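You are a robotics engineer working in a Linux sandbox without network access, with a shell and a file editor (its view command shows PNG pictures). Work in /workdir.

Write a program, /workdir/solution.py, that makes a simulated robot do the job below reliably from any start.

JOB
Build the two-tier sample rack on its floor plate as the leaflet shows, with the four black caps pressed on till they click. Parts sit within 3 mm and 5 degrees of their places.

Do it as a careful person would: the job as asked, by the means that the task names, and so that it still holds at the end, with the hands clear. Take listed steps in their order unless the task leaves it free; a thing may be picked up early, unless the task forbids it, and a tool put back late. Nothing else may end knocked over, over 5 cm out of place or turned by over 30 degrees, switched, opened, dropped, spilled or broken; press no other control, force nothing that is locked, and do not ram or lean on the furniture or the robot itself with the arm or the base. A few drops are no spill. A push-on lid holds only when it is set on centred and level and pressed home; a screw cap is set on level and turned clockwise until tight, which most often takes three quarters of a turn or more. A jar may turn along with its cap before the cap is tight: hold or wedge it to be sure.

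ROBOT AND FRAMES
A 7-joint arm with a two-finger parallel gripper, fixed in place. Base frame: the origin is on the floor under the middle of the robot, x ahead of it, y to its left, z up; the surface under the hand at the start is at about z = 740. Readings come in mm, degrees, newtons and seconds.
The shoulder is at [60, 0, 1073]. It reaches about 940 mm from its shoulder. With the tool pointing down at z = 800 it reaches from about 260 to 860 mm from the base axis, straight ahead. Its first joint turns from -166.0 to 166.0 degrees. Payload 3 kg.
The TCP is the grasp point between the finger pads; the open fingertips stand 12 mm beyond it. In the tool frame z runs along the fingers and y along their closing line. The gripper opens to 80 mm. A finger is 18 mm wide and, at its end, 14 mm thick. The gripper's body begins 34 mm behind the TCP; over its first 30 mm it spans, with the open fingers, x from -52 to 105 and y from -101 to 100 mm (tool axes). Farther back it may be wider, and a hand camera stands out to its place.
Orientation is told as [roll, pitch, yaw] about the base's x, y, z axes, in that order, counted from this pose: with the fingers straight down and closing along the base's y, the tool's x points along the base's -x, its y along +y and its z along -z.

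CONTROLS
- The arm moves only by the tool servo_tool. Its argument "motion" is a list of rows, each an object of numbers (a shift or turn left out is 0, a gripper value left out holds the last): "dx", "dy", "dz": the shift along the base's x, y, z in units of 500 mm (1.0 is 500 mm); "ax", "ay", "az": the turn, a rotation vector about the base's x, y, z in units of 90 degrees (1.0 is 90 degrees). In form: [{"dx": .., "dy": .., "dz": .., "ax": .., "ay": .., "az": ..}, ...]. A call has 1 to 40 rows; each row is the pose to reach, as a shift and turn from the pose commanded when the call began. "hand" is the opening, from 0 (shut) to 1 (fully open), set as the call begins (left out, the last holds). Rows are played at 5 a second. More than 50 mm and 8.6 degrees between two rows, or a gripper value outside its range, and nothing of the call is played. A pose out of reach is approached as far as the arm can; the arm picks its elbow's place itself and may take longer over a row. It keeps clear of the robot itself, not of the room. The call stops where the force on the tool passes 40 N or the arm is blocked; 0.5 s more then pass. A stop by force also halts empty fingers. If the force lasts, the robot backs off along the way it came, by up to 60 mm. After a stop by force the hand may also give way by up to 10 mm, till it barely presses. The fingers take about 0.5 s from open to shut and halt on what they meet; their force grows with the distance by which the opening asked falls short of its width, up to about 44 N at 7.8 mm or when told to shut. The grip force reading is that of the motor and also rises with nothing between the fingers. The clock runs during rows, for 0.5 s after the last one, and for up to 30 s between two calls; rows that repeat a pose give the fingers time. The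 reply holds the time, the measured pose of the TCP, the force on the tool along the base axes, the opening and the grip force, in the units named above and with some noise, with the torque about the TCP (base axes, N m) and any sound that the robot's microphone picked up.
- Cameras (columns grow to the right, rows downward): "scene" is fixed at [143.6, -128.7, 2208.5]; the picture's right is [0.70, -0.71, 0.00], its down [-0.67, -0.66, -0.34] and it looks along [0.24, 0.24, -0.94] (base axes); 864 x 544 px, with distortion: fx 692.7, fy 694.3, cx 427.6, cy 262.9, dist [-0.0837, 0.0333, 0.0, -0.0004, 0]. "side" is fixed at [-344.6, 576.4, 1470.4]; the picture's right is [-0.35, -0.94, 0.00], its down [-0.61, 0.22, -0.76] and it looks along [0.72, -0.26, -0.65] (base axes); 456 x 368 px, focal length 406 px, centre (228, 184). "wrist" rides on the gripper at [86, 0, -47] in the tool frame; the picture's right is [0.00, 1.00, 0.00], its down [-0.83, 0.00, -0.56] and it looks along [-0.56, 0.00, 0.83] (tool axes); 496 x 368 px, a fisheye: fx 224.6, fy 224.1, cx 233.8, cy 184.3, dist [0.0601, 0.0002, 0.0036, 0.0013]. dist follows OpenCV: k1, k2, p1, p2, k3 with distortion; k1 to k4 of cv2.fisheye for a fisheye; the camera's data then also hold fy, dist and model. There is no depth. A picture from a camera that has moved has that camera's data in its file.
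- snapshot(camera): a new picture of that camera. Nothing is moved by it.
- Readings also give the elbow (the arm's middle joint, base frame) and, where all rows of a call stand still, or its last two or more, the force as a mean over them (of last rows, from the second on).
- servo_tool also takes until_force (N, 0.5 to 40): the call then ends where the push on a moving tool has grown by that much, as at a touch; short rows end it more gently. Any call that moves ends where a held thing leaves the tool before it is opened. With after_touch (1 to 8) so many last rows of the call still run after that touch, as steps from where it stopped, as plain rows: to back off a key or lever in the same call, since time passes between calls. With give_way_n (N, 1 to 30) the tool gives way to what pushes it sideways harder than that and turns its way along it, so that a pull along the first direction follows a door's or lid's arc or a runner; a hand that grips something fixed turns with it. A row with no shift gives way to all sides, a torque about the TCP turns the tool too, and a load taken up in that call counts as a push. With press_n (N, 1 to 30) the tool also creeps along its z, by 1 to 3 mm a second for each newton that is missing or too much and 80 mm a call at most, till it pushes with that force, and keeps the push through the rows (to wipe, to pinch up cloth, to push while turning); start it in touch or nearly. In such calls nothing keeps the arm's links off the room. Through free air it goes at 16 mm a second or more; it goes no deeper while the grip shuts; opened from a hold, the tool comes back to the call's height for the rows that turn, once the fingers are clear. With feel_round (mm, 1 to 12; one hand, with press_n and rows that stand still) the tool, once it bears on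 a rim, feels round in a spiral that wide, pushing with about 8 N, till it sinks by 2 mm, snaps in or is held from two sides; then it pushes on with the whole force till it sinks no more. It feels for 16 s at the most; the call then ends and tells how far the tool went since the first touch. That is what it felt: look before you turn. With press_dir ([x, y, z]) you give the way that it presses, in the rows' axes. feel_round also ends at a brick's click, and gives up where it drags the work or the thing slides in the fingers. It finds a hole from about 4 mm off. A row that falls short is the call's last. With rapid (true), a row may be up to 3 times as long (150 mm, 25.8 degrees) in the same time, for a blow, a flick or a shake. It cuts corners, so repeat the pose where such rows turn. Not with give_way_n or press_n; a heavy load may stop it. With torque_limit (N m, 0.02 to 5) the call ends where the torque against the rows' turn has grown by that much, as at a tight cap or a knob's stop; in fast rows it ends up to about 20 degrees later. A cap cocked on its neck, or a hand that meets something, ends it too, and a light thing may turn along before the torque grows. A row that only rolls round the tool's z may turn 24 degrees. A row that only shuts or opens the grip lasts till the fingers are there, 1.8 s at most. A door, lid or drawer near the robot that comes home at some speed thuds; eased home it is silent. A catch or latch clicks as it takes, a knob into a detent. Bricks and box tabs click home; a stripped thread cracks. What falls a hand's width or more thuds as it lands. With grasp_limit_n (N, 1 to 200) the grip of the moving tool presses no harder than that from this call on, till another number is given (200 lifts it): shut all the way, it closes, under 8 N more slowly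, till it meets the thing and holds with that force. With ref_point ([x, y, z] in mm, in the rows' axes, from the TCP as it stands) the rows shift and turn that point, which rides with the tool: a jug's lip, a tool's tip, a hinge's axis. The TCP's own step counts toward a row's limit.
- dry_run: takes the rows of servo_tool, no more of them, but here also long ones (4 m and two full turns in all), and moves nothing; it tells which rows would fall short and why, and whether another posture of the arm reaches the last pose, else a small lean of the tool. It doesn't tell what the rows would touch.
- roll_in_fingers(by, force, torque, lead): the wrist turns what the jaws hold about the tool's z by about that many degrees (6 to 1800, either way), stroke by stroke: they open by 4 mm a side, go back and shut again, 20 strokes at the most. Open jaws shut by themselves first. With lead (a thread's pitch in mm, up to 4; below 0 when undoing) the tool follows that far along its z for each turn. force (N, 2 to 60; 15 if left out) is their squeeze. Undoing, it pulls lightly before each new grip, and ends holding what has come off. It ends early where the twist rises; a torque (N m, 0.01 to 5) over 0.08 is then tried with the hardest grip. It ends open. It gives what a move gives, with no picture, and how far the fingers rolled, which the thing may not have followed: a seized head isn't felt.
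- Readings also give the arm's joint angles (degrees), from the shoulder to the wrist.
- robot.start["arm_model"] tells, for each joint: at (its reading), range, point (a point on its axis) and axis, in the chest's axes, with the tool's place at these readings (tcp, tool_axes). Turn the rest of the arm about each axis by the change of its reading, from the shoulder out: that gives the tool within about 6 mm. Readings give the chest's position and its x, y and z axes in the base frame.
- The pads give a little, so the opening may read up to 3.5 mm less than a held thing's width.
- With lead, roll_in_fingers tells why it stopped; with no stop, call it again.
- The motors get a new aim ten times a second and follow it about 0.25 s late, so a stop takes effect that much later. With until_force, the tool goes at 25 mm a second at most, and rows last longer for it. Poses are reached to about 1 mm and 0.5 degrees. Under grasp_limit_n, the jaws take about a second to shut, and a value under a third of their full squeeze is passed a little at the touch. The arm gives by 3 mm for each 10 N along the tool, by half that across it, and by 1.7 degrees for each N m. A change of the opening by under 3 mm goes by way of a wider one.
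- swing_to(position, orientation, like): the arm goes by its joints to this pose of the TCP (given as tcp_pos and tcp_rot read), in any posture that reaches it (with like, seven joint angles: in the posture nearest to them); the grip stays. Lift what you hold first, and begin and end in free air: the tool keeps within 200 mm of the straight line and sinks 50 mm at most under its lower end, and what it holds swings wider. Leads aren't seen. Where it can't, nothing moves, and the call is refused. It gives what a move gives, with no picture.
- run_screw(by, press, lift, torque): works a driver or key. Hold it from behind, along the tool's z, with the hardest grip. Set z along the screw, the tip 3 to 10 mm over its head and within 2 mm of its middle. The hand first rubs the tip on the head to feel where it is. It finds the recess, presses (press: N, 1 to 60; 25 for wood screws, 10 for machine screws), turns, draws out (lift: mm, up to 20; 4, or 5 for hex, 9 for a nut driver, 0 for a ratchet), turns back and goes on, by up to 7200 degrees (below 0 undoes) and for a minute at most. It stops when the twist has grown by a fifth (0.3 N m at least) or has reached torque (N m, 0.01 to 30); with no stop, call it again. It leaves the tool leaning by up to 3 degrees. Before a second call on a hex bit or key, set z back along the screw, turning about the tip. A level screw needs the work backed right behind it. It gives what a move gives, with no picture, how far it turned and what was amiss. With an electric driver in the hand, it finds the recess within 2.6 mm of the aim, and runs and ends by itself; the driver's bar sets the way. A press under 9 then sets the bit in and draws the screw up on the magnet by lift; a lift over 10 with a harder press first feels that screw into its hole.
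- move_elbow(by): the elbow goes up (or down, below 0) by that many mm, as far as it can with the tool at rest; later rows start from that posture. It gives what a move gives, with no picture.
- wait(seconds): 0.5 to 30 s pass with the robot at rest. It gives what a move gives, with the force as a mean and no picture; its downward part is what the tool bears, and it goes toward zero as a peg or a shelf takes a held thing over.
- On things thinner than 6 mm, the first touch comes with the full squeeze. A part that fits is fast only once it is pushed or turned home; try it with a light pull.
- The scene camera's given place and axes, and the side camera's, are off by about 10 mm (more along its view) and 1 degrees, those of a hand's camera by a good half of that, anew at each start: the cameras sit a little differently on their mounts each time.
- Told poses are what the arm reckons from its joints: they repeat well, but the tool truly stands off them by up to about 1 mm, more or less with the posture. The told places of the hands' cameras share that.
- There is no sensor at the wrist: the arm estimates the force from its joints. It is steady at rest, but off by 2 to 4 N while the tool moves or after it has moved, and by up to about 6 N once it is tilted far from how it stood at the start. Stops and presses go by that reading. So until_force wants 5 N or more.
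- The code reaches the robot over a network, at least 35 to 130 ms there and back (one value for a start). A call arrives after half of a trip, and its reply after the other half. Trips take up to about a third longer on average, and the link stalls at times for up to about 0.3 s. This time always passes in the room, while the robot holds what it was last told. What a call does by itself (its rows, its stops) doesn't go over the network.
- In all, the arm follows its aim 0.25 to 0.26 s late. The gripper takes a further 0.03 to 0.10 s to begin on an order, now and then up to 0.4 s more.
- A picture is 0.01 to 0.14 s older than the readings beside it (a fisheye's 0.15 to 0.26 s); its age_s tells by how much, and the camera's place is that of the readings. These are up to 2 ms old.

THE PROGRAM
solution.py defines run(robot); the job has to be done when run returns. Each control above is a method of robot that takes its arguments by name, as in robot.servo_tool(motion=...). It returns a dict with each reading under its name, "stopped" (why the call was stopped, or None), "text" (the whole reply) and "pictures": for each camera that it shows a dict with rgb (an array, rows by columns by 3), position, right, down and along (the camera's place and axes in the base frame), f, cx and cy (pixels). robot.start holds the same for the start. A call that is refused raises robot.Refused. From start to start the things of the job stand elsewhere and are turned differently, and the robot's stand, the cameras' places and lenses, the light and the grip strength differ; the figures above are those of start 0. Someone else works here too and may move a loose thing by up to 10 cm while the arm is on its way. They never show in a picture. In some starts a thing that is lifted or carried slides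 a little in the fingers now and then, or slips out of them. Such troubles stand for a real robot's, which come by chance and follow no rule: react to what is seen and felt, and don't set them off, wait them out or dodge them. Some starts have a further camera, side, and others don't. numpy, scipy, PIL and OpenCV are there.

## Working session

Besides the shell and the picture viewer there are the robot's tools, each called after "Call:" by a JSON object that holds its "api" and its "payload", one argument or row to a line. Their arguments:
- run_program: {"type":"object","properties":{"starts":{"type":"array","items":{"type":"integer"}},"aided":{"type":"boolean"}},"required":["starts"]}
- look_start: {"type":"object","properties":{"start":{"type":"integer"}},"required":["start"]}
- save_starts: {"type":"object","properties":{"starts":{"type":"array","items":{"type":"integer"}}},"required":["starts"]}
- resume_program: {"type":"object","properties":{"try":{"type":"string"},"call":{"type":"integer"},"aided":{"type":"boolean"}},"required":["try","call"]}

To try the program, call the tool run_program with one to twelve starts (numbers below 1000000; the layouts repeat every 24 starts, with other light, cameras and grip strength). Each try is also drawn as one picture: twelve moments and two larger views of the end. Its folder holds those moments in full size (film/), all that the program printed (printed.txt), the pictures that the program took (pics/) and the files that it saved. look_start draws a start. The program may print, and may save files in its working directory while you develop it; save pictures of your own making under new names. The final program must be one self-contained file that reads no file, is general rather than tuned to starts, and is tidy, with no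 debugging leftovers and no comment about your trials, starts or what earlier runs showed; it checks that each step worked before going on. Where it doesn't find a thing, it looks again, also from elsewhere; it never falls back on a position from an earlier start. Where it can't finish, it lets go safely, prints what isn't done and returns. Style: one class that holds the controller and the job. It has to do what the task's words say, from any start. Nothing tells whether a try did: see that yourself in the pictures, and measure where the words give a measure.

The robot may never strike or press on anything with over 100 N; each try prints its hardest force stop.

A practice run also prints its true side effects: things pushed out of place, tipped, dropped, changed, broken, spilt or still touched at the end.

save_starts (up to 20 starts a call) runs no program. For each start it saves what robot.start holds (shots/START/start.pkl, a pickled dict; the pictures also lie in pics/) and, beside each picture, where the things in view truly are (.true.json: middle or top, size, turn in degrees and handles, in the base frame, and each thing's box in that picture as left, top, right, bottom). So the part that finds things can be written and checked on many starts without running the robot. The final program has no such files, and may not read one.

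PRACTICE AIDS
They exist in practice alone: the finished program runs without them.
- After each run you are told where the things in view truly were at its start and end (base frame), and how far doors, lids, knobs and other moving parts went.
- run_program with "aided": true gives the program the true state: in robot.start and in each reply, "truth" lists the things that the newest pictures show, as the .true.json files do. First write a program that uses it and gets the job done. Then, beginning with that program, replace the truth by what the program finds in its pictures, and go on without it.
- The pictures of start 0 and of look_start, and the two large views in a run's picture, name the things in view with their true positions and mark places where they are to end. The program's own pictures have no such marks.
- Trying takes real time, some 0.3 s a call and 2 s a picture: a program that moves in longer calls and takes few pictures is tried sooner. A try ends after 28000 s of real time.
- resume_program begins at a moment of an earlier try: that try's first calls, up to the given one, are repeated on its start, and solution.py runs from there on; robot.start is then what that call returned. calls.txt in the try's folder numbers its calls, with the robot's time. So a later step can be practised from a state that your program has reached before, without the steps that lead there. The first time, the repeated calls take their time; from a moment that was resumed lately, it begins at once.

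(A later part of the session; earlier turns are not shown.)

Call:
{"api": "run_program", "payload": {
  "starts": [1011,1012,1013,1014,1015,1016],
  "aided": true
}}

```text
start 1011: the program ran to its end; ended at 1516 s after 758 calls; force stops 0; side effects: none; picture: runs/038_start1011/film.png
truly, at the start (base frame, mm): rack floor plate middle [600.0, -109.0, 756.0], turned -94.0 degrees; end frame middle [368.0, 183.0, 800.0], turned -80.0 degrees; end frame middle [614.0, 164.0, 815.0], turned -95.0 degrees; rack beam middle [412.0, 13.0, 751.0], turned 67.0 degrees; rack beam middle [332.0, -382.0, 751.0], turned 101.0 degrees; deck bar middle [457.0, -480.0, 748.0], turned 174.0 degrees; deck bar middle [607.0, -431.0, 748.0], turned -63.0 degrees; deck bar middle [662.0, -333.0, 748.0], turned -108.0 degrees; end frame middle [642.0, 237.0, 815.0], turned -127.0 degrees; end frame middle [580.0, 386.0, 800.0], turned 129.0 degrees; rack beam middle [306.0, 19.0, 751.0], turned -101.0 degrees; rack beam middle [445.0, -240.0, 751.0], turned -103.0 degrees; deck bar middle [464.0, -385.0, 748.0], turned -83.0 degrees; deck bar middle [359.0, -531.0, 748.0], turned -114.0 degrees; deck bar middle [589.0, -551.0, 748.0], turned -88.0 degrees; guard bollard middle [440.0, 293.0, 763.0], turned -134.0 degrees
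truly, at the end (base frame, mm): rack floor plate middle [601.0, -109.0, 756.0], turned -94.0 degrees; end frame middle [603.0, -213.0, 811.0], turned 86.0 degrees; end frame middle [619.0, -7.0, 811.0], turned -94.0 degrees; rack beam middle [561.0, -105.0, 830.0], turned 86.0 degrees; rack beam middle [660.0, -114.0, 930.0], turned -94.0 degrees; deck bar middle [611.0, -110.0, 931.0], turned -94.0 degrees; deck bar middle [617.0, -51.0, 831.0], turned -94.0 degrees; deck bar middle [611.0, -111.0, 831.0], turned -94.0 degrees; end frame middle [619.0, -7.0, 911.0], turned -94.0 degrees; end frame middle [603.0, -213.0, 911.0], turned 85.0 degrees; rack beam middle [561.0, -107.0, 930.0], turned -94.0 degrees; rack beam middle [661.0, -113.0, 830.0], turned -95.0 degrees; deck bar middle [616.0, -52.0, 931.0], turned -94.0 degrees; deck bar middle [607.0, -168.0, 931.0], turned -94.0 degrees; deck bar middle [608.0, -168.0, 831.0], turned -94.0 degrees; guard bollard middle [540.0, 6.0, 774.0], turned -152.0 degrees
Setback: a frame slipped out of the fingers.
Setback: a beam slipped out of the fingers.
Setback: a bar slipped out of the fingers.
Setback: a bar slipped out of the fingers.
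Setback: a bar slipped out of the fingers.
Setback: the fingers missed a bar.
Setback: a beam slipped out of the fingers.
Setback: a beam slipped out of the fingers.
The rack is built.

start 1012: the program ran to its end; ended at 1562 s after 799 calls; force stops 0; side effects: none; picture: runs/038_start1012/film.png
truly, at the start (base frame, mm): rack floor plate middle [591.0, 325.0, 756.0], turned -43.0 degrees; end frame middle [527.0, 434.0, 766.0], turned 123.0 degrees; end frame middle [505.0, 610.0, 808.0], turned -76.0 degrees; rack beam middle [391.0, 337.0, 751.0], turned -40.0 degrees; rack beam middle [523.0, 133.0, 751.0], turned 87.0 degrees; deck bar middle [800.0, 184.0, 748.0], turned 32.0 degrees; deck bar middle [651.0, -4.0, 748.0], turned -18.0 degrees; deck bar middle [758.0, 123.0, 748.0], turned 52.0 degrees; end frame middle [345.0, 552.0, 808.0], turned -118.0 degrees; end frame middle [318.0, 721.0, 800.0], turned -17.0 degrees; rack beam middle [369.0, 271.0, 751.0], turned -49.0 degrees; rack beam middle [324.0, 240.0, 751.0], turned 131.0 degrees; deck bar middle [920.0, 68.0, 748.0], turned 7.0 degrees; deck bar middle [725.0, -55.0, 748.0], turned 148.0 degrees; deck bar middle [824.0, -25.0, 748.0], turned 49.0 degrees; guard bollard middle [422.0, 398.0, 763.0], turned -130.0 degrees
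truly, at the end (base frame, mm): rack floor plate middle [591.0, 325.0, 756.0], turned -43.0 degrees; end frame middle [673.0, 260.0, 811.0], turned 137.0 degrees; end frame middle [523.0, 403.0, 811.0], turned -43.0 degrees; rack beam middle [632.0, 368.0, 830.0], turned -44.0 degrees; rack beam middle [564.0, 295.0, 930.0], turned -43.0 degrees; deck bar middle [598.0, 332.0, 831.0], turned 137.0 degrees; deck bar middle [639.0, 292.0, 831.0], turned -43.0 degrees; deck bar middle [557.0, 372.0, 831.0], turned 137.0 degrees; end frame middle [673.0, 261.0, 911.0], turned 137.0 degrees; end frame middle [522.0, 403.0, 911.0], turned -43.0 degrees; rack beam middle [563.0, 295.0, 830.0], turned -44.0 degrees; rack beam middle [632.0, 367.0, 930.0], turned 137.0 degrees; deck bar middle [556.0, 372.0, 931.0], turned -43.0 degrees; deck bar middle [598.0, 331.0, 931.0], turned 137.0 degrees; deck bar middle [639.0, 291.0, 931.0], turned 137.0 degrees; guard bollard middle [463.0, 350.0, 774.0], turned -144.0 degrees
Setback: a beam slipped out of the fingers.
Setback: a beam slipped out of the fingers.
Setback: a bar slipped out of the fingers.
The rack is built.

start 1013: the program ran to its end; ended at 3594 s after 1241 calls; force stops 0; side effects: sr bar3 on the floor; sr bar4 was dropped, not set down; sr bar0 was dropped, not set down; sr bar3 was dropped, not set down; sr frame0 was dropped, not set down; picture: runs/038_start1013/film.png
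truly, at the start (base frame, mm): rack floor plate middle [528.0, 342.0, 756.0], turned 143.0 degrees; end frame middle [416.0, 541.0, 808.0], turned -101.0 degrees; end frame middle [79.0, 641.0, 800.0], turned -41.0 degrees; rack beam middle [286.0, 338.0, 751.0], turned -44.0 degrees; rack beam middle [452.0, 166.0, 751.0], turned -42.0 degrees; deck bar middle [667.0, 205.0, 748.0], turned -44.0 degrees; deck bar middle [686.0, 97.0, 748.0], turned -36.0 degrees; deck bar middle [711.0, -36.0, 748.0], turned -166.0 degrees; end frame middle [127.0, 559.0, 754.0], turned -147.0 degrees; end frame middle [222.0, 713.0, 800.0], turned 119.0 degrees; rack beam middle [263.0, 307.0, 751.0], turned -45.0 degrees; rack beam middle [413.0, 109.0, 751.0], turned 120.0 degrees; deck bar middle [599.0, -89.0, 748.0], turned 52.0 degrees; deck bar middle [584.0, 29.0, 748.0], turned -139.0 degrees; deck bar middle [865.0, 158.0, 748.0], turned -51.0 degrees; guard bollard middle [46.0, 549.0, 763.0], turned 151.0 degrees
truly, at the end (base frame, mm): rack floor plate middle [528.0, 342.0, 756.0], turned 143.0 degrees; end frame middle [604.0, 272.0, 811.0], turned 143.0 degrees; end frame middle [438.0, 396.0, 811.0], turned -37.0 degrees; rack beam middle [492.0, 293.0, 930.0], turned -36.0 degrees; rack beam middle [491.0, 293.0, 830.0], turned -37.0 degrees; deck bar middle [521.0, 334.0, 831.0], turned -37.0 degrees; deck bar middle [521.0, 333.0, 931.0], turned -36.0 degrees; deck bar middle [475.0, 367.0, 831.0], turned 144.0 degrees; end frame middle [439.0, 395.0, 911.0], turned -37.0 degrees; end frame middle [604.0, 272.0, 911.0], turned 144.0 degrees; rack beam middle [551.0, 373.0, 930.0], turned -36.0 degrees; rack beam middle [551.0, 373.0, 830.0], turned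 143.0 degrees; deck bar middle [135.0, -248.0, 8.0], turned -56.0 degrees; deck bar middle [569.0, 299.0, 831.0], turned -37.0 degrees; deck bar middle [569.0, 300.0, 931.0], turned -37.0 degrees; guard bollard middle [482.0, 464.0, 774.0], turned -10.0 degrees
Setback: a frame slipped out of the fingers.
Setback: a bar slipped out of the fingers.
Setback: a bar slipped out of the fingers.
Setback: a bar slipped out of the fingers.
Setback: no further bar is to be found.
Setback: no further bar is to be found.
Setback: no further bar is to be found.
Not done: 1 x bar, 4 x cap

start 1014: the program ran to its end; ended at 1265 s after 567 calls; force stops 0; side effects: none; picture: runs/038_start1014/film.png
truly, at the start (base frame, mm): rack floor plate middle [512.0, 299.0, 756.0], turned -49.0 degrees; end frame middle [422.0, 472.0, 815.0], turned -45.0 degrees; end frame middle [388.0, 561.0, 811.0], turned -42.0 degrees; rack beam middle [291.0, 250.0, 751.0], turned -46.0 degrees; rack beam middle [513.0, -3.0, 751.0], turned -43.0 degrees; deck bar middle [763.0, 229.0, 748.0], turned -16.0 degrees; deck bar middle [870.0, -106.0, 748.0], turned -125.0 degrees; deck bar middle [830.0, 191.0, 748.0], turned -53.0 degrees; end frame middle [332.0, 562.0, 816.0], turned -44.0 degrees; end frame middle [292.0, 689.0, 800.0], turned -71.0 degrees; rack beam middle [344.0, 136.0, 751.0], turned 135.0 degrees; rack beam middle [484.0, 131.0, 751.0], turned -49.0 degrees; deck bar middle [892.0, 26.0, 748.0], turned -110.0 degrees; deck bar middle [731.0, 100.0, 748.0], turned -99.0 degrees; deck bar middle [704.0, -45.0, 748.0], turned -7.0 degrees; guard bollard middle [214.0, 371.0, 763.0], turned 126.0 degrees
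truly, at the end (base frame, mm): rack floor plate middle [512.0, 299.0, 756.0], turned -49.0 degrees; end frame middle [428.0, 491.0, 770.0], turned 44.0 degrees; end frame middle [451.0, 383.0, 811.0], turned -49.0 degrees; rack beam middle [129.0, 635.0, 751.0], turned -30.0 degrees; rack beam middle [513.0, -3.0, 751.0], turned -43.0 degrees; deck bar middle [763.0, 229.0, 748.0], turned -16.0 degrees; deck bar middle [870.0, -106.0, 748.0], turned -125.0 degrees; deck bar middle [830.0, 191.0, 748.0], turned -53.0 degrees; end frame middle [333.0, 559.0, 815.0], turned -44.0 degrees; end frame middle [292.0, 689.0, 800.0], turned -71.0 degrees; rack beam middle [344.0, 136.0, 751.0], turned 135.0 degrees; rack beam middle [484.0, 131.0, 751.0], turned -49.0 degrees; deck bar middle [892.0, 26.0, 748.0], turned -110.0 degrees; deck bar middle [731.0, 100.0, 748.0], turned -99.0 degrees; deck bar middle [704.0, -45.0, 748.0], turned -7.0 degrees; guard bollard middle [386.0, 336.0, 774.0], turned -36.0 degrees
Setback: a bollard slipped out of the fingers.
Setback: a bollard slipped out of the fingers.
Setback: a bollard slipped out of the fingers.
Setback: a frame slipped out of the fingers.
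Setback: no frame can be got at.
Setback: no frame can be got at.
Setback: no frame can be got at.
Setback: no frame can be got at.
Setback: no frame can be got at.
Setback: no frame can be got at.
Setback: no frame can be got at.
Setback: no frame can be got at.
Setback: no frame can be got at.
Setback: no frame can be got at.
Setback: no frame can be got at.
Setback: no frame can be got at.
Setback: no frame can be got at.
Setback: no frame can be got at.
Setback: no frame can be got at.
Not done: 3 x frame, 4 x beam, 6 x bar, 4 x cap

start 1015: the program ran to its end; ended at 1330 s after 673 calls; force stops 0; side effects: none; picture: runs/038_start1015/film.png
truly, at the start (base frame, mm): rack floor plate middle [533.0, -112.0, 756.0], turned 105.0 degrees; end frame middle [428.0, 136.0, 808.0], turned -79.0 degrees; end frame middle [470.0, 408.0, 808.0], turned 23.0 degrees; rack beam middle [330.0, 22.0, 751.0], turned -96.0 degrees; rack beam middle [316.0, -283.0, 751.0], turned 89.0 degrees; deck bar middle [478.0, -344.0, 748.0], turned -176.0 degrees; deck bar middle [578.0, -607.0, 748.0], turned -58.0 degrees; deck bar middle [576.0, -362.0, 748.0], turned -170.0 degrees; end frame middle [412.0, 298.0, 808.0], turned 86.0 degrees; end frame middle [578.0, 366.0, 800.0], turned 22.0 degrees; rack beam middle [275.0, -44.0, 751.0], turned -98.0 degrees; rack beam middle [263.0, -349.0, 751.0], turned 99.0 degrees; deck bar middle [357.0, -320.0, 748.0], turned -5.0 degrees; deck bar middle [550.0, -491.0, 748.0], turned 38.0 degrees; deck bar middle [375.0, -535.0, 748.0], turned 90.0 degrees; guard bollard middle [318.0, 164.0, 763.0], turned -81.0 degrees
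truly, at the end (base frame, mm): rack floor plate middle [533.0, -112.0, 756.0], turned 105.0 degrees; end frame middle [551.0, -214.0, 811.0], turned 105.0 degrees; end frame middle [496.0, -15.0, 811.0], turned -75.0 degrees; rack beam middle [475.0, -128.0, 830.0], turned -74.0 degrees; rack beam middle [475.0, -129.0, 930.0], turned 106.0 degrees; deck bar middle [525.0, -115.0, 831.0], turned 106.0 degrees; deck bar middle [509.0, -60.0, 931.0], turned -75.0 degrees; deck bar middle [538.0, -171.0, 831.0], turned -74.0 degrees; end frame middle [495.0, -16.0, 911.0], turned -74.0 degrees; end frame middle [551.0, -215.0, 911.0], turned 105.0 degrees; rack beam middle [571.0, -102.0, 930.0], turned -75.0 degrees; rack beam middle [571.0, -103.0, 830.0], turned 105.0 degrees; deck bar middle [523.0, -117.0, 931.0], turned 106.0 degrees; deck bar middle [508.0, -59.0, 831.0], turned 106.0 degrees; deck bar middle [539.0, -172.0, 931.0], turned 105.0 degrees; guard bollard middle [629.0, -201.0, 774.0], turned 146.0 degrees
Setback: a bollard slipped out of the fingers.
Setback: a frame slipped out of the fingers.
Setback: the fingers did not get round a frame.
Setback: a beam slipped out of the fingers.
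The rack is built.

start 1016: the program ran to its end; ended at 1484 s after 760 calls; force stops 0; side effects: none; picture: runs/038_start1016/film.png
truly, at the start (base frame, mm): rack floor plate middle [563.0, -186.0, 756.0], turned 90.0 degrees; end frame middle [538.0, -3.0, 815.0], turned 93.0 degrees; end frame middle [565.0, 77.0, 815.0], turned -90.0 degrees; rack beam middle [404.0, -96.0, 751.0], turned -75.0 degrees; rack beam middle [331.0, -612.0, 751.0], turned 69.0 degrees; deck bar middle [679.0, -455.0, 748.0], turned 105.0 degrees; deck bar middle [619.0, -392.0, 748.0], turned -94.0 degrees; deck bar middle [691.0, -575.0, 748.0], turned 69.0 degrees; end frame middle [405.0, 188.0, 800.0], turned 163.0 degrees; end frame middle [499.0, 258.0, 808.0], turned 43.0 degrees; rack beam middle [331.0, -180.0, 751.0], turned 90.0 degrees; rack beam middle [419.0, -398.0, 751.0], turned -26.0 degrees; deck bar middle [480.0, -506.0, 748.0], turned -84.0 degrees; deck bar middle [452.0, -559.0, 748.0], turned -89.0 degrees; deck bar middle [556.0, -624.0, 748.0], turned 83.0 degrees; guard bollard middle [688.0, 5.0, 763.0], turned -166.0 degrees
truly, at the end (base frame, mm): rack floor plate middle [563.0, -186.0, 756.0], turned 90.0 degrees; end frame middle [554.0, -289.0, 811.0], turned 90.0 degrees; end frame middle [553.0, -83.0, 811.0], turned -90.0 degrees; rack beam middle [603.0, -186.0, 930.0], turned -89.0 degrees; rack beam middle [504.0, -187.0, 930.0], turned 91.0 degrees; deck bar middle [554.0, -187.0, 831.0], turned 91.0 degrees; deck bar middle [554.0, -245.0, 831.0], turned -90.0 degrees; deck bar middle [553.0, -129.0, 931.0], turned 91.0 degrees; end frame middle [554.0, -290.0, 911.0], turned 90.0 degrees; end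 frame middle [553.0, -83.0, 911.0], turned -89.0 degrees; rack beam middle [503.0, -186.0, 830.0], turned 90.0 degrees; rack beam middle [604.0, -186.0, 830.0], turned -90.0 degrees; deck bar middle [552.0, -129.0, 831.0], turned -89.0 degrees; deck bar middle [552.0, -187.0, 931.0], turned -89.0 degrees; deck bar middle [553.0, -245.0, 931.0], turned 91.0 degrees; guard bollard middle [633.0, -76.0, 774.0], turned 44.0 degrees
Setback: a beam slipped out of the fingers.
Setback: a beam slipped out of the fingers.
Setback: a bar slipped out of the fingers.
Setback: a bar did not go home.
Setback: the fingers missed a cap.
The rack is built.
```

```bash
cd /workdir && ls && cat lg.sh ll.sh && ls runs | tail -20
```

```text
__pycache__
a.pkl
b.pkl
build.sh
c.pkl
cal.pkl
chk.py
col.pkl
crop.py
crop2.py
dev.py
dims.py
dims2.py
dims3.py
e35.txt
e36.txt
ed.py
endp.py
ev.py
ev2.pkl
ev2.py
ev3.pkl
ev3.py
ev4.py
ev5.py
final_a.py
lf.py
lg.sh
ll.sh
mkres.py
mont.py
o.txt
o1.txt
o2.txt
p1.py
p2.py
p3.py
p4.py
pf.py
pics
prof.out
pv.py
runs
sc20.pkl
shots
show.py
solution.py
src
src_v1
src_v2
src_v3
src_v4
src_v5
src_v6
src_v7
src_v8
start0
t1.py
t10.py
t11.py
t12.py
t13.py
t14.py
t15.py
t16.py
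t17.py
t18.py
t19.py
t2.py
t20.py
t21.py
t22.py
t23.py
t24.py
t25.py
t26.py
t27.py
t28.py
t29.py
t3.py
t30.py
t31.py
t32.py
t33.py
t4.py
t5.py
t5.sh
t6.py
t7.py
t8.py
t9.py
tr.py
v
x1.py
x10.py
x11.py
x12.py
x13.py
x14.py
x15.py
x16.py
x2.py
x3.py
x4.py
x5.py
x6.py
x7.py
x8.py
x9.py
xcap.py
xl.py
#!/bin/bash
# lg.sh RUNPREFIX : the notable lines of each try
for d in runs/$1*; do echo "== $d t=$(sed 's/#[0-9]* //g' $d/log.txt | awk 'NF{t=$1}END{print t}') snaps=$(grep -c 'heard: snap' $d/log.txt) latch=$(grep LATCH $d/log.txt | sed 's/.*LATCH //' | awk '{printf "%s%s ",$1,($2=="True"?"!":"")}') $(tail -1 $d/printed.txt | cut -c1-150)"; grep -E "TROUBLE|FAR DOWN|>>|felt|aside|DRAG|found|INJECT|missing \{'" $d/log.txt | grep -v "row 1 (row 1\|None None\|heard: snap\|stops so far\|the tool went since\|it sank and\|left the tool\|heard: thud"| sed "s,; the commanded pose is now the measured one,," | sed -E 's/(#[0-9]+ )+(#[0-9]+ )/\2/; s/([0-9]{2})\.[0-9]+/\1/g' | cut -c1-${W:-150} | head -${N:-14}; done
#!/bin/bash
# ll.sh RUN t0 t1 : log lines in that time span
sed -E 's/(#[0-9]+ )+(#[0-9]+ )/\2/' runs/$1/log.txt | awk -v a=$2 -v b=$3 '{t=($1 ~ /^#/)?$2:$1} t>=a && t<=b' | grep -v "swung\|  aim\|stops so far\|the tool went since\|entry off" | sed "s,; the commanded pose is now the measured one,,; s/out of reach, approached as far as the arm can: //" | sed -E 's/([0-9]{2})\.[0-9]+/\1/g; s/, /,/g' | cut -c1-${W:-140} | head -${N:-60}
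035_start68
035_start71
036_start1000
036_start1001
036_start1002
036_start1003
036_start1004
036_start67
037_start1005
037_start1006
037_start1007
037_start1008
037_start1009
037_start1010
038_start1011
038_start1012
038_start1013
038_start1014
038_start1015
038_start1016
```

```bash
cd /workdir && cat src/h_job.py
```

```text
# ---------------------------------------------------------------- the job

def rack_places():
    """The leaflet's steps, part by part: the kind of the part and its pose on the plate."""
    places = [('bollard', shift(x, PIN_Y, PLATE_TOP)) for x in (-POST_X, POST_X)]
    for z in (PLATE_TOP, PLATE_TOP + TIER):
        places += [('frame', shift(-POST_X, RACK_Y, z)), ('frame', shift(POST_X, RACK_Y, z) @ turn(0, 0, 180))]
        places += [('beam', shift(0, RACK_Y + y, z + POCKET_FLOOR)) for y in (POST_Y, -POST_Y)]
        places += [('bar', shift(x, RACK_Y, z + POCKET_FLOOR + 4.5)) for x in (0, -SLOT_PITCH, SLOT_PITCH)]
    return places + [('cap', shift(x, RACK_Y + y, PLATE_TOP + 2 * TIER))
                     for x in (-POST_X, POST_X) for y in (-POST_Y, POST_Y)]


def suits(thing, number):
    """Whether a part is of the right sort for this place: the frames that latch a cap belong in the upper tier."""
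    return thing.kind != 'frame' or thing.latches == (PLACES[number][1][2, 3] > TIER)


def on_rail(seat):
    """The pose of a cap that is turned as on this seat, but stands on the middle of the frame's top rail."""
    return shift(*(0, 0, RAIL_TOP) - seat[:3, 3]) @ seat


PLACES = rack_places()
CAP_SEATS = [seat for y in (-POST_Y, POST_Y) for seat in like_poses('cap', shift(0, y, TIER))]
ROW_KEYS, STILL = ('dx', 'dy', 'dz', 'ax', 'ay', 'az'), [np.zeros(6)] * 3
# How far over its place a part hangs clear of the rack, and where it enters its guides.
CLEAR = {'bollard': 40, 'frame': 35, 'beam': 62, 'bar': 50, 'cap': 35}
ENTRY = {'bollard': 29, 'frame': 25, 'beam': 35, 'bar': 19, 'cap': 25}
# How far off its place a part may be seen, and how far over it it may be felt, and still be home.
SEEN_HOME, FELT_HOME = 4.5, 7.5
HOVER, CAP_PRESS = 80.0, 25.0
# The frames look alike, but only two have spigots that latch a cap. On those, a cap rests this far over home
# till it is pressed.
LATCH_HEIGHT = 1.3
# How many actions may pass without a further part being built in, and how many of them a setback counts for.
PATIENCE, SETBACK = 70, 5


class RackBuilder:
    """Drives the arm and builds the rack. An action that goes wrong raises RuntimeError and is made good."""

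    def __init__(self, robot):
        self.robot, self.reading = robot, robot.start
        picture = robot.start['pictures']['wrist']
        self.lens, self.mount = make_lens(picture), np.eye(4)
        self.camera = inverse(self.tool) @ camera_pose(picture)
        self.things, self.lost = [], [make_thing(kind, np.eye(4)) for kind in Counter(KIT).elements()]
        self.plate, self.holder, self.bench, self.clutter = None, None, None, None
        self.held, self.grasp, self.in_hand, self.grip_width = None, None, None, 0.0
        self.focus, self.tried, self.rounds, self.clicked, self.patience = None, [], 0, False, PATIENCE

    def log(self, *words):  # DEV
        print('%4.0f' % self.reading['time'], *[np.round(w, 2 if np.ndim(w) == 0 else 1).tolist() if isinstance(w, (float, np.ndarray, np.floating)) else w for w in words], file=LOG, flush=True)  # DEV

    # ------------------------------------------------------------ what is known

    def bodies(self, *without):
        return [(SHAPES[kind], pose) for thing in all_but(self.things, without) for kind, pose in members(thing)]

    def loose(self, *kinds):
        return [thing for thing in self.things if thing.kind in (kinds or KIT) and thing.place is None]

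    def built(self):
        return [thing for thing in self.things if thing.place is not None]

    def open_places(self):
        filled = [(kind, inverse(self.plate.pose) @ pose) for thing in self.built() for kind, pose in members(thing)]
        return [number for number, (wanted, place) in enumerate(PLACES)
                if not any(kind == wanted and pose_gap(kind, pose, place) < SEEN_HOME for kind, pose in filled)]

    def missing(self):
        return Counter(thing.kind for thing in self.lost)

    def add(self, kind, pose):
        """Takes note of a thing that is found. A part is the nearest of those that were lost."""
        thing = min((thing for thing in self.lost if thing.kind == kind),
                    key=lambda thing: pose_gap(kind, thing.pose, pose), default=make_thing(kind, pose))
        if pose_gap(kind, thing.pose, pose) > 30 and not thing.caps:
            thing.latches = None
        thing.pose, thing.place, thing.seen_closely = pose, None, False
        self.things, self.lost = self.things + [thing], all_but(self.lost, [thing])
        return thing

    def forget(self, *things):
        self.things, self.lost = all_but(self.things, things), self.lost + list(things)

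    def join(self, frame, cap):
        """A cap that has clicked is part of its frame from now on."""
        frame.caps.append(inverse(frame.pose) @ cap.pose)
        frame.latches, self.things = True, all_but(self.things, [cap])

    def unsorted_frames(self):
        """The loose frames of which it isn't known whether they latch a cap. Two of one sort tell the rest."""
        frames = [thing for thing in self.things if thing.kind == 'frame']
        for sort, frame in product((True, False), frames):
            if frame.latches is None and sum(other.latches is sort for other in frames) == 2:
                frame.latches = not sort
        return [frame for frame in self.loose('frame') if frame.latches is None]

    def rack_middle(self):
        return apply(self.plate.pose, (0, RACK_Y, 10 * len(self.built())))

    def rack_distance(self, thing):
        """How far a part's middle lies outside the rack's posts."""
        local = apply(inverse(self.plate.pose), middle_of(thing))
        return norm(np.maximum(abs(local[:2] - (0, RACK_Y)) - (POST_X, POST_Y), 0))

    # ------------------------------------------------------------ moving

    @property
    def tool(self):
        return tool_pose(self.reading)

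    def note(self, reading):
        """Takes in the robot's reply, and checks that a held part is still there."""
        way = np.subtract(reading['tcp_pos'], self.reading['tcp_pos'])
        self.reading = reading
        self.clicked |= 'snap' in reading['text'].partition('heard')[2]
        dev_reading(self)  # DEV
        if self.held:
            self.held.pose = self.tool @ self.in_hand
            if reading['width'] < self.grip_width - 5:
                lost, self.held = self.held, None
                self.forget(lost)
                self.focus, self.tried = (middle_of(lost) - unit(way) * min(norm(way), 110)) * (1, 1, 0), []
                raise RuntimeError(f'a {lost.kind} slipped out of the fingers')

    def servo(self, steps, **options):
        """Plays rows, each a shift and a turn from where the tool is."""
        rows = [dict(zip(ROW_KEYS, map(float, np.divide(step, (500, 500, 500, 90, 90, 90))))) for step in steps]
        self.note(self.robot.servo_tool(motion=rows, **options))

    def move(self, poses, stride=45, rest=2, **options):
        """Goes through these poses, or past those that are just out of reach. False where a touch stopped it."""
        shortfalls = 0
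        while poses:
            start = self.tool
            poses = spaced(start, poses, stride)
            batch = list(takewhile(lambda pose: norm(turn_between(start, pose)) < 150, poses[:38]))
            batch += batch[-1:] * rest * (len(batch) == len(poses))
            self.servo([np.r_[pose[:3, 3] - start[:3, 3], turn_between(start, pose)] for pose in batch], **options)
            if self.reading['stopped']:
                return False
            short_row = re.search(r'out of reach.*?row (\d+)', self.reading['text'])
            if short_row and not is_near(self.tool, batch[-1], 3, 2):
                batch, shortfalls = batch[:int(short_row[1])], shortfalls + 1
                if shortfalls > 6 or not is_near(self.tool, batch[-1], 25, 8):
                    self.tried += self.tried[-1:]
                    raise RuntimeError('a pose was out of reach')
            poses = poses[len(batch):]
        return True

    def set_hand(self, opening):
        self.servo(STILL, hand=float(opening / 80))

    def carried(self):
        """Points of the open hand and of what it holds, in the tool frame."""
        points = hand_shape(80).points[::3]
        return np.vstack([points, apply(self.in_hand, SHAPES[self.held.kind].points[::3])]) if self.held else points

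    def raised(self, pose, way=UP):
        """The pose, moved this way till it is clear of everything, and brought within reach."""
        heights, carried = height_map(self.things, self.held), self.carried()
        for _ in range(2):
            pose = shift(*way * lift_needed(heights, into_reach(pose), carried) / way[2]) @ pose
        return into_reach(shift(0, 0, lift_needed(heights, into_reach(pose), carried)) @ pose)

    def travel(self, goal, **options):
        dev_drop(self, route(self.tool, goal, height_map(self.things, self.held), self.carried()))  # DEV
        if not self.move(route(self.tool, goal, height_map(self.things, self.held), self.carried()), **options):
            self.focus = self.tool[:3, 3]
            raise RuntimeError('the hand was stopped on its way')

    def hover(self, pose, way=UP, **options):
        """Travels as near to a pose as is clear of everything."""
        self.travel(self.raised(pose, way), **options)
        self.right_elbow()

    def right_elbow(self):
        """The arm lets its elbow drift aside; this brings it back on top, in steps so small that the tool stays put.

        Close to the robot, it is set a little to that side on which the forearm keeps clear of the shoulder.
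        """
        start, arm, cramped = self.reading, posture(self.tool), span(self.tool) < 235
        goal = joint_angles(self.tool) + cramped * np.array([-22, 0, 26, 0, 15, 0, -10])
        aside = abs((start['elbow'] - SHOULDER) @ unit(np.cross(UP, arm.wrist)))
        if arm.bend > 15 and (aside > 30 or abs(start['joint angles'][2] - goal[2]) > (15 if cramped else 40)):
            with suppress(self.robot.Refused):
                for angles in np.linspace(start['joint angles'], goal, int(aside / 80) + 2)[1:]:
                    self.note(self.robot.swing_to(position=start['tcp_pos'], orientation=start['tcp_rot'],
                                                  like=angles.tolist()))
            self.log('swung', aside, 'to', (self.reading['elbow'] - SHOULDER) @ unit(np.cross(UP, arm.wrist)), self.reading['joint angles'], 'in', self.reading['time'] - start['time'])  # DEV

    # ------------------------------------------------------------ seeing

    def look(self, margin=5):
        shot = self.robot.snapshot(camera='wrist')
        picture = shot['pictures']['wrist']
        dev_picture(self, picture, shot)  # DEV
        clear = clear_of_hand(self.lens, self.camera @ self.mount, self.reading['width'], margin)
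        return make_view(picture, self.lens, camera_pose(picture) @ self.mount, clear)

    def look_from(self, poses, margin=5):
        views = []
        for pose in poses:
            self.hover(pose, unit(UP - 2 * (pose @ self.camera)[:3, 2]), hand=1.0)
            views.append(self.look(margin))
        return views

    def look_at(self, spot, stations, margin=5):
        """Pictures of a spot from these stations: each a side, a slope and a distance."""
        return self.look_from([viewpoint(self.camera, spot, *station) for station in stations], margin)

    def overview(self, spot, margin=5):
        """Pictures of the whole bench round this spot, from higher than anything on it."""
        bearing = heading(spot - SHOULDER) + 12 * self.next_round()
        inner = [from_polar(390, bearing + side, 1040, 0, 10) for side in (56, 28, 0, -28, -56)]
        outer = [from_polar(620, bearing + side, 1050, -10, 3, 70) for side in (-62, -36, -10, 16, 42)]
        return self.look_from(inner + outer, margin)

    def next_round(self):
        """0, 1 and -1 in turn, so that one round of pictures is not taken from where the last one was."""
        self.rounds += 1
        return self.rounds % 3 - 1

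    def survey(self):
        """Finds the plate, checks the camera's mount against it, and then finds everything else."""
        lenses = [(picture, make_lens(picture)) for picture in self.robot.start['pictures'].values()]
        views = [make_view(picture, lens, camera_pose(picture), lens.field) for picture, lens in lenses]
        rough = (self.plate.pose if self.plate else find_board(views, 'plate', (400, 0), 700))[:3, 3]
        self.things, self.mount = [], np.eye(4)
        views = self.overview(rough, 14)
        self.lens.bench = bench_tone([view.rgb for view in views])
        for view in views:
            view.colours = classify(view.rgb, self.lens.bench)
        self.plate = self.add('plate', find_board(views, 'plate', rough, 400))
        middle = self.plate.pose[:3, 3]
        leaflet = self.add('leaflet', find_board(views, 'leaflet', middle, 600))
        views += self.look_at(middle, [(90, 56, 290), (165, 75, 270), (80, 80, 235), (0, 50, 280), (0, 82, 230),
                                       (-85, 60, 290)], 14)
        self.mount, self.plate.pose = fit_mount(views, label_forward(views, self.plate.pose))
        self.log('mount', self.mount[:3, 3], turn_between(np.eye(4), self.mount), 'plate', self.plate.pose[:3, 3], heading(self.plate.pose[:3, 0]), 'q', fit(views, SHAPES['plate'], self.plate.pose, LEVEL, reaches=())[1])  # DEV
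        if fit(views, SHAPES['plate'], self.plate.pose, LEVEL, reaches=())[1] < SURE['plate']:
            raise RuntimeError('the floor plate was not found')
        self.holder = self.add('holder', find_board(views, 'holder', middle, 600))
        for thing in leaflet, self.holder:
            thing.pose = fit(views, SHAPES[thing.kind], thing.pose, LEVEL, self.bodies(thing), (10, 6, 4, 3, 2))[0]
        self.bench = find_bench(views, middle)
        self.find_missing(views, middle, 720, 148)
        self.clutter = find_clutter(views, self.bench, self.bodies())

    def find_missing(self, views, centre, radius, height):
        if self.missing():
            space = carve(views, centre, radius, height, self.bench)
            for thing in self.things:
                for member in members(thing):
                    clear_space(space, *member)
            for kind in filter(self.missing().get, KIT):
                for pose in find(views, space, kind, self.missing()[kind], self.bodies()):
                    self.add(kind, pose)
                    if self.clutter is not None or tilt(pose) > 15: self.log('found', kind, pose[:3, 3], tilt(pose), 'rack', self.rack_distance(self.things[-1]))  # DEV
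        self.log('missing', dict(self.missing()))  # DEV

    def refit(self, views, thing):
        """Updates a loose part's pose. False where the views don't show a part there."""
        def fit_from(x):
            return fit(views, SHAPES[thing.kind], thing.pose @ shift(x), LEVEL if level else (4, 4, 1, 1, 1, 3),
< truncated lines 269-580 >
...], 1, 0, until_force=5)
        self.servo([(0, 0, -1.5, 0, 0, 0)] * 2)
        home = self.tool[2, 3] + TIER - RAIL_TOP
        self.log('rail', self.height_over(rail), self.reading['contact_force'])  # DEV
        self.in_hand = inverse(self.tool) @ shift(0, 0, -self.height_over(rail)) @ self.held.pose
        self.move([self.holding_at(rail, CLEAR['cap'])], 12, 0)
        self.enter(frame, place, 7.0)
        self.move([shift(0, 0, home + 3 - self.tool[2, 3]) @ self.tool], 1)
        aim = self.tool[2, 3]
        while self.tool[2, 3] - aim < 1.7 and aim > home - 3 and not self.clicked:
            self.servo([(0, 0, -0.5, 0, 0, 0)] * 2)
            aim -= 0.5
            self.log('  aim', aim - home, self.tool[2, 3] - home, self.reading['contact_force'])  # DEV
        return self.tool[2, 3] - home

    def try_cap_on(self, frame):
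        """Finds out with the held cap whether a frame latches it, if the hand has room there."""
        def has_room(seat):
            return self.can_let_go(frame.pose @ seat) and self.can_let_go(frame.pose @ on_rail(seat))

        place = next(filter(has_room, self.easiest(frame.pose, CAP_SEATS)), None)
        for _ in range(2):
            if place is not None and frame.latches is None:
                height = self.feel_latch(frame, place)
                self.log('LATCH', height, self.clicked, frame.pose[:3, 3])  # DEV
                if self.clicked:
                    cap = self.let_go()
                    cap.pose, self.clicked = frame.pose @ place, False
                    self.join(frame, cap)
                    return
                if 0.15 < abs(height - LATCH_HEIGHT / 2) < 1.1:
                    frame.latches = bool(height > LATCH_HEIGHT / 2)
                self.move([shift(0, 0, CLEAR['cap']) @ self.tool], 4, 0)

    # ------------------------------------------------------------ getting at parts

    def free_spots(self, thing, count=3):
        """Places on the bench, the best first, where a part would lie freely and within easy reach."""
        others = [other for other in self.things if other is not thing]
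        points = [apply(other.pose, SHAPES[other.kind].points[::4]) for other in others]
        tall = [own for own, other in zip(points, others) if other.kind in ('plate', 'frame', 'leaflet')]
        spots = ground_grid(self.plate.pose[:3, 3], 640, BENCH_Z)[::4, ::4].reshape(-1, 3)
        size, radius = SHAPES[thing.kind].radius, norm(spots[:, :2] - SHOULDER[:2])
        gaps = [cKDTree(np.vstack(group)[:, :2]).query(spots[:, :2])[0] for group in (points + [self.clutter], tall)]
        spare = np.min([gaps[0] - max(size, 35), gaps[1] - 130, inside_by(self.bench, spots) - size - 60,
                        radius - 340, 700 - radius], axis=0)
        chosen = []
        for _ in range(count):
            chosen.append(spots[spare.argmax()])
            spare[norm(spots - chosen[-1]) < 70] = -np.inf
        return chosen

    def plan_aside(self, thing, *ignored):
        bodies = self.bodies(thing, *ignored)
        if not is_covered(thing.kind, thing.pose, bodies):
            plans = (plan_aside(thing.kind, thing.pose, self.free_spots(thing, count), bodies, self.tried)
                     for count in (2, 6))
            return next(filter(None, plans), None)
        return None

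    def plan_drag(self, thing, *ignored):
        def is_free(pose):
            points = apply(pose, SHAPES[thing.kind].points[::4])
            gap = norm(points[:, None] - self.clutter).min(initial=np.inf)
            return inside_by(self.bench, points).min() > 30 and gap > 20

        bodies = self.bodies(thing, *ignored)
        if not is_covered(thing.kind, thing.pose, bodies):
            return plan_drag(thing.kind, thing.pose, bodies, self.tried, is_free)
        return None

    def look_closer(self, thing):
        """Finds out from near by how a part lies. False where it is upright or that has been done."""
        if thing.seen_closely or tilt(thing.pose) < 15:
            return False
        self.forget(thing)
        self.look_around(middle_of(thing))
        return True

    def put_aside(self, thing):
        """Moves a part to a free spot, and turns it toward upright. False where the hand can't get at it."""
        plan = self.plan_aside(thing)
        self.log('aside', thing.kind, thing.place, plan and plan.end[:3, 3], plan and tilt(plan.end))  # DEV
        if not plan:
            return False
        touched = [other for other in all_but(self.loose() + self.built(), [thing])
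                   if thing.place is None and gap_between(thing, other) < 3]
        self.pick(thing, plan)
        self.set_down(plan.end)
        self.tried = self.tried if tilt(thing.pose) > 15 else []
        if touched:
            self.look_around(middle_of(touched[0]))
        return True

    def drag(self, thing):
        """Draws a flat part under the shut fingers' tips to where it can be taken. False where that is no help."""
        plan = self.plan_drag(thing)
        if not plan:
            return False
        start, end = plan
        self.log('DRAG', thing.kind, polar(start), polar(end))  # DEV
        tool = self.approach(thing, start, 0)
        if not self.move([tool @ shift(0, 0, -25), shift(0, 0, 6) @ tool], 5, 0, until_force=10):
            raise RuntimeError(f'the hand met something over a {thing.kind}')
        self.move([shift(0, 0, -4) @ tool], 2, 0, until_force=5)
        before, stroke = self.tool[:2, 3], np.r_[(end - start)[:3, 3], turn_between(start, end)]
        self.servo(np.outer(np.linspace(0, 1, 31), stroke), press_n=7, press_dir=[0, 0, -1])
        thing.pose = shift(*self.tool[:2, 3] - before) @ thing.pose
        self.move([shift(0, 0, 40) @ self.tool], 10, 0)
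        self.look_around(middle_of(thing))
        return True

    def unblock(self, planner, thing):
        """Puts aside a loose part for which the planner finds no way to this one. False where there is none."""
        near = [other for other in self.loose() if other is not thing and gap_between(thing, other) < 100]
        if not planner(thing, *near):
            return False
        near.sort(key=lambda other: (not planner(thing, other), gap_between(thing, other)))
        return any(map(self.put_aside, near))

    def dismantle(self):
        """Takes a part of the latest step out of the rack again. False where that can't be done."""
        parts = sorted(self.built(), key=lambda thing: -thing.place)
        return any(map(self.put_aside, takewhile(lambda thing: thing.kind == parts[0].kind, parts)))

    def dig_out(self, thing):
        """Takes a part out of the rack where the rack keeps the hand from this one."""
        beside = plan_lift(thing.kind, thing.pose, self.bodies(*self.loose()))
        alone = plan_lift(thing.kind, thing.pose, self.bodies(*self.loose(), *self.built()))
        return bool(not beside and (alone or self.lies_on_plate(thing)) and self.dismantle())

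    def free(self, things):
        """Does one thing toward having one of these parts upright and easy to take. False where nothing helps."""
        ways = (self.look_closer, self.put_aside, partial(self.unblock, self.plan_aside),
                self.drag, partial(self.unblock, self.plan_drag), self.dig_out)
        return any(way(thing) for way in ways for thing in things)

    def lies_on_plate(self, thing):
        local = apply(inverse(self.plate.pose) @ thing.pose, SHAPES[thing.kind].points)
        return (abs(local[:, :2]) < (130, 82)).all(1).any()

    def is_stray(self, thing, kind, target):
        """Whether a loose part lies on the plate, has fallen over, or is shut in once such a part is at the target."""
        if self.lies_on_plate(thing) or (tilt(thing.pose) > 15 and (thing.kind != 'frame' or kind == 'frame')):
            return True
        beside = plan_lift(thing.kind, thing.pose, self.bodies(*self.loose()) + [(SHAPES[kind], target)])
        alone = plan_lift(thing.kind, thing.pose, self.bodies(*self.loose(), *self.built()))
        return not (beside and alone) or beside.cost > alone.cost + 1.5

    # ------------------------------------------------------------ the steps

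    def choose(self, things, ends):
        """The part to bring to one of the ends, and the plan for it. Those that lie near the rack go first."""
        choices = [(thing, plan_transfer(thing.kind, thing.pose, ends, self.bodies(thing), self.tried, exact=True))
                   for thing in things if not is_covered(thing.kind, thing.pose, self.bodies(thing))]
        return min((choice for choice in choices if choice[1]), default=(None, None),
                   key=lambda choice: choice[1].cost + ramp(self.rack_distance(choice[0]), 0, 250))

    def get_at(self, kind, things):
        """Does one thing toward having one of these parts, or another of their kind, ready to take."""
        if self.free(things):
            return
        if things and not self.missing()[kind]:
            self.focus, self.tried = middle_of(things[0]), []
            self.forget(things[0])
            raise RuntimeError(f'no {kind} can be got at')
        self.comb_bench(kind)

    def sort_frames(self):
        """Does one thing toward knowing which frames latch a cap, and so belong in the upper tier."""
        frames = self.unsorted_frames()
        if self.free(sorted((frame for frame in frames if tilt(frame.pose) > 3), key=lambda frame: -tilt(frame.pose))):
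            return
        frames = [frame for frame in frames if tilt(frame.pose) <= 3] or frames
        cap, plan = self.choose(self.loose('cap'), [frame.pose @ seat for frame in frames for seat in CAP_SEATS])
        if not plan:
            self.get_at('cap', self.loose('cap'))
            return
        self.pick(cap, plan)
        for frame in frames:
            if self.held and DEV.mode: self.try_cap_on(frame); continue  # DEV
            if self.held and self.unsorted_frames():
                self.try_cap_on(frame)
        self.clear_hand()
        if all(frame.latches is None for frame in frames):
            self.free(frames[self.next_round() % len(frames):])

    def adopt(self):
        """Counts the loose parts that sit in open places to the rack. A cap is pressed home instead."""
        for number in self.open_places():
            kind, target = PLACES[number][0], self.plate.pose @ PLACES[number][1]
            for thing in self.loose(kind):
                if pose_gap(kind, thing.pose, target) < SEEN_HOME:
                    thing.pose, self.tried = target, []
                    if kind != 'cap':
                        thing.place = number
                    elif not self.is_misbuilt():
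                        self.press_cap(thing)

    def is_misbuilt(self):
        """Whether a frame may be in the wrong tier, or a part is lacking under those of a later step."""
        first = self.open_places()[0]
        self.unsorted_frames()
        return any(not suits(thing, thing.place) or (thing.place > first and thing.kind != PLACES[first][0])
                   for thing in self.built())

    def advance(self, number):
        """Does one thing toward filling this place."""
        kind, target = PLACES[number][0], self.plate.pose @ PLACES[number][1]
        if self.is_misbuilt() and (self.free([thing for thing in self.loose() if self.lies_on_plate(thing)])
                                   or self.dismantle()):
            return
        if kind == 'frame' and self.unsorted_frames():
            self.sort_frames()
            return
        things = [thing for thing in self.loose(kind) if suits(thing, number)]
        thing, plan = self.choose(things, like_poses(kind, target))
        if self.free([other for other in all_but(self.loose(), [thing]) if self.is_stray(other, kind, target)]):
            return
        if plan:
            place = inverse(self.plate.pose) @ plan.end
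            self.pick(thing, plan)
            self.insert(place)
        else:
            self.get_at(kind, things)

    def inspect(self):
        """Looks from three sides whether the parts are still in their places."""
        middle = apply(self.plate.pose, (0, RACK_Y, 130))
        views = self.look_at(middle, [(-70, 50, 270), (0, 45, 270), (0, 80, 270), (70, 50, 270)])
        self.review(views, self.built(), middle)

    def clear_hand(self):
        """Sets a held part down on a free spot, and draws the hand clear."""
        if self.held:
            kind = self.held.kind
            self.move([shift(0, 0, 20) @ self.tool], 5, 0)
            poses = self.easiest(np.eye(4), on_bench(kind, self.free_spots(self.held, 2), sum(STAGES[kind], [])))
            self.set_down(next(filter(self.can_let_go, poses), poses[0]))
        else:
            with suppress(RuntimeError):
                self.move([into_reach(self.tool @ shift(0, 0, -40), 190)], 10, 0)
        with suppress(RuntimeError):
            self.move([self.raised(self.tool)], 20, 0)
        self.right_elbow()

    def recover(self):
        """Frees the hand and looks at where the trouble was."""
        focus = self.focus
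        self.clear_hand()
        if self.clutter is not None:
            self.look_around(focus)
            self.search(self.rack_middle())

    def work(self):
        """Does the next thing that the job needs. True once the rack stands and is checked."""
        if self.clutter is None:
            self.survey()
            self.focus = self.holder.pose[:3, 3]
            self.search(self.focus)
        self.adopt()
        if self.open_places():
            self.advance(self.open_places()[0])
            return False
        self.inspect()
        self.adopt()
        return not self.open_places()

    def build(self):
        fewest, troubled = len(PLACES), False
        while self.patience > 0:
            try:
                if troubled:
                    self.recover()
                if self.work():
                    print('The rack is built.')
                    return
                troubled, self.patience = False, self.patience - 1
            except Exception as setback:
                print(f'Setback: {setback}.')
                self.log('TROUBLE', str(setback), '' if type(setback) is RuntimeError else 'BUG ' + traceback.format_exc())  # DEV
                troubled, self.patience = True, self.patience - SETBACK
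            if len(self.open_places()) < fewest:
                fewest, self.patience = len(self.open_places()), PATIENCE
            if len(PLACES) - fewest >= DEV.until or self.reading['time'] > DEV.limit: break  # DEV
        with suppress(RuntimeError, self.robot.Refused):
            self.clear_hand()
        left = Counter(PLACES[number][0] for number in self.open_places())
        print('Not done:', ', '.join(f'{count} x {kind}' for kind, count in left.items()) or 'the last check')


def run(robot):
    try:  # DEV
      dev_setup()  # DEV
      RackBuilder(robot).build()
    finally:  # DEV
      dev_save()  # DEV
```

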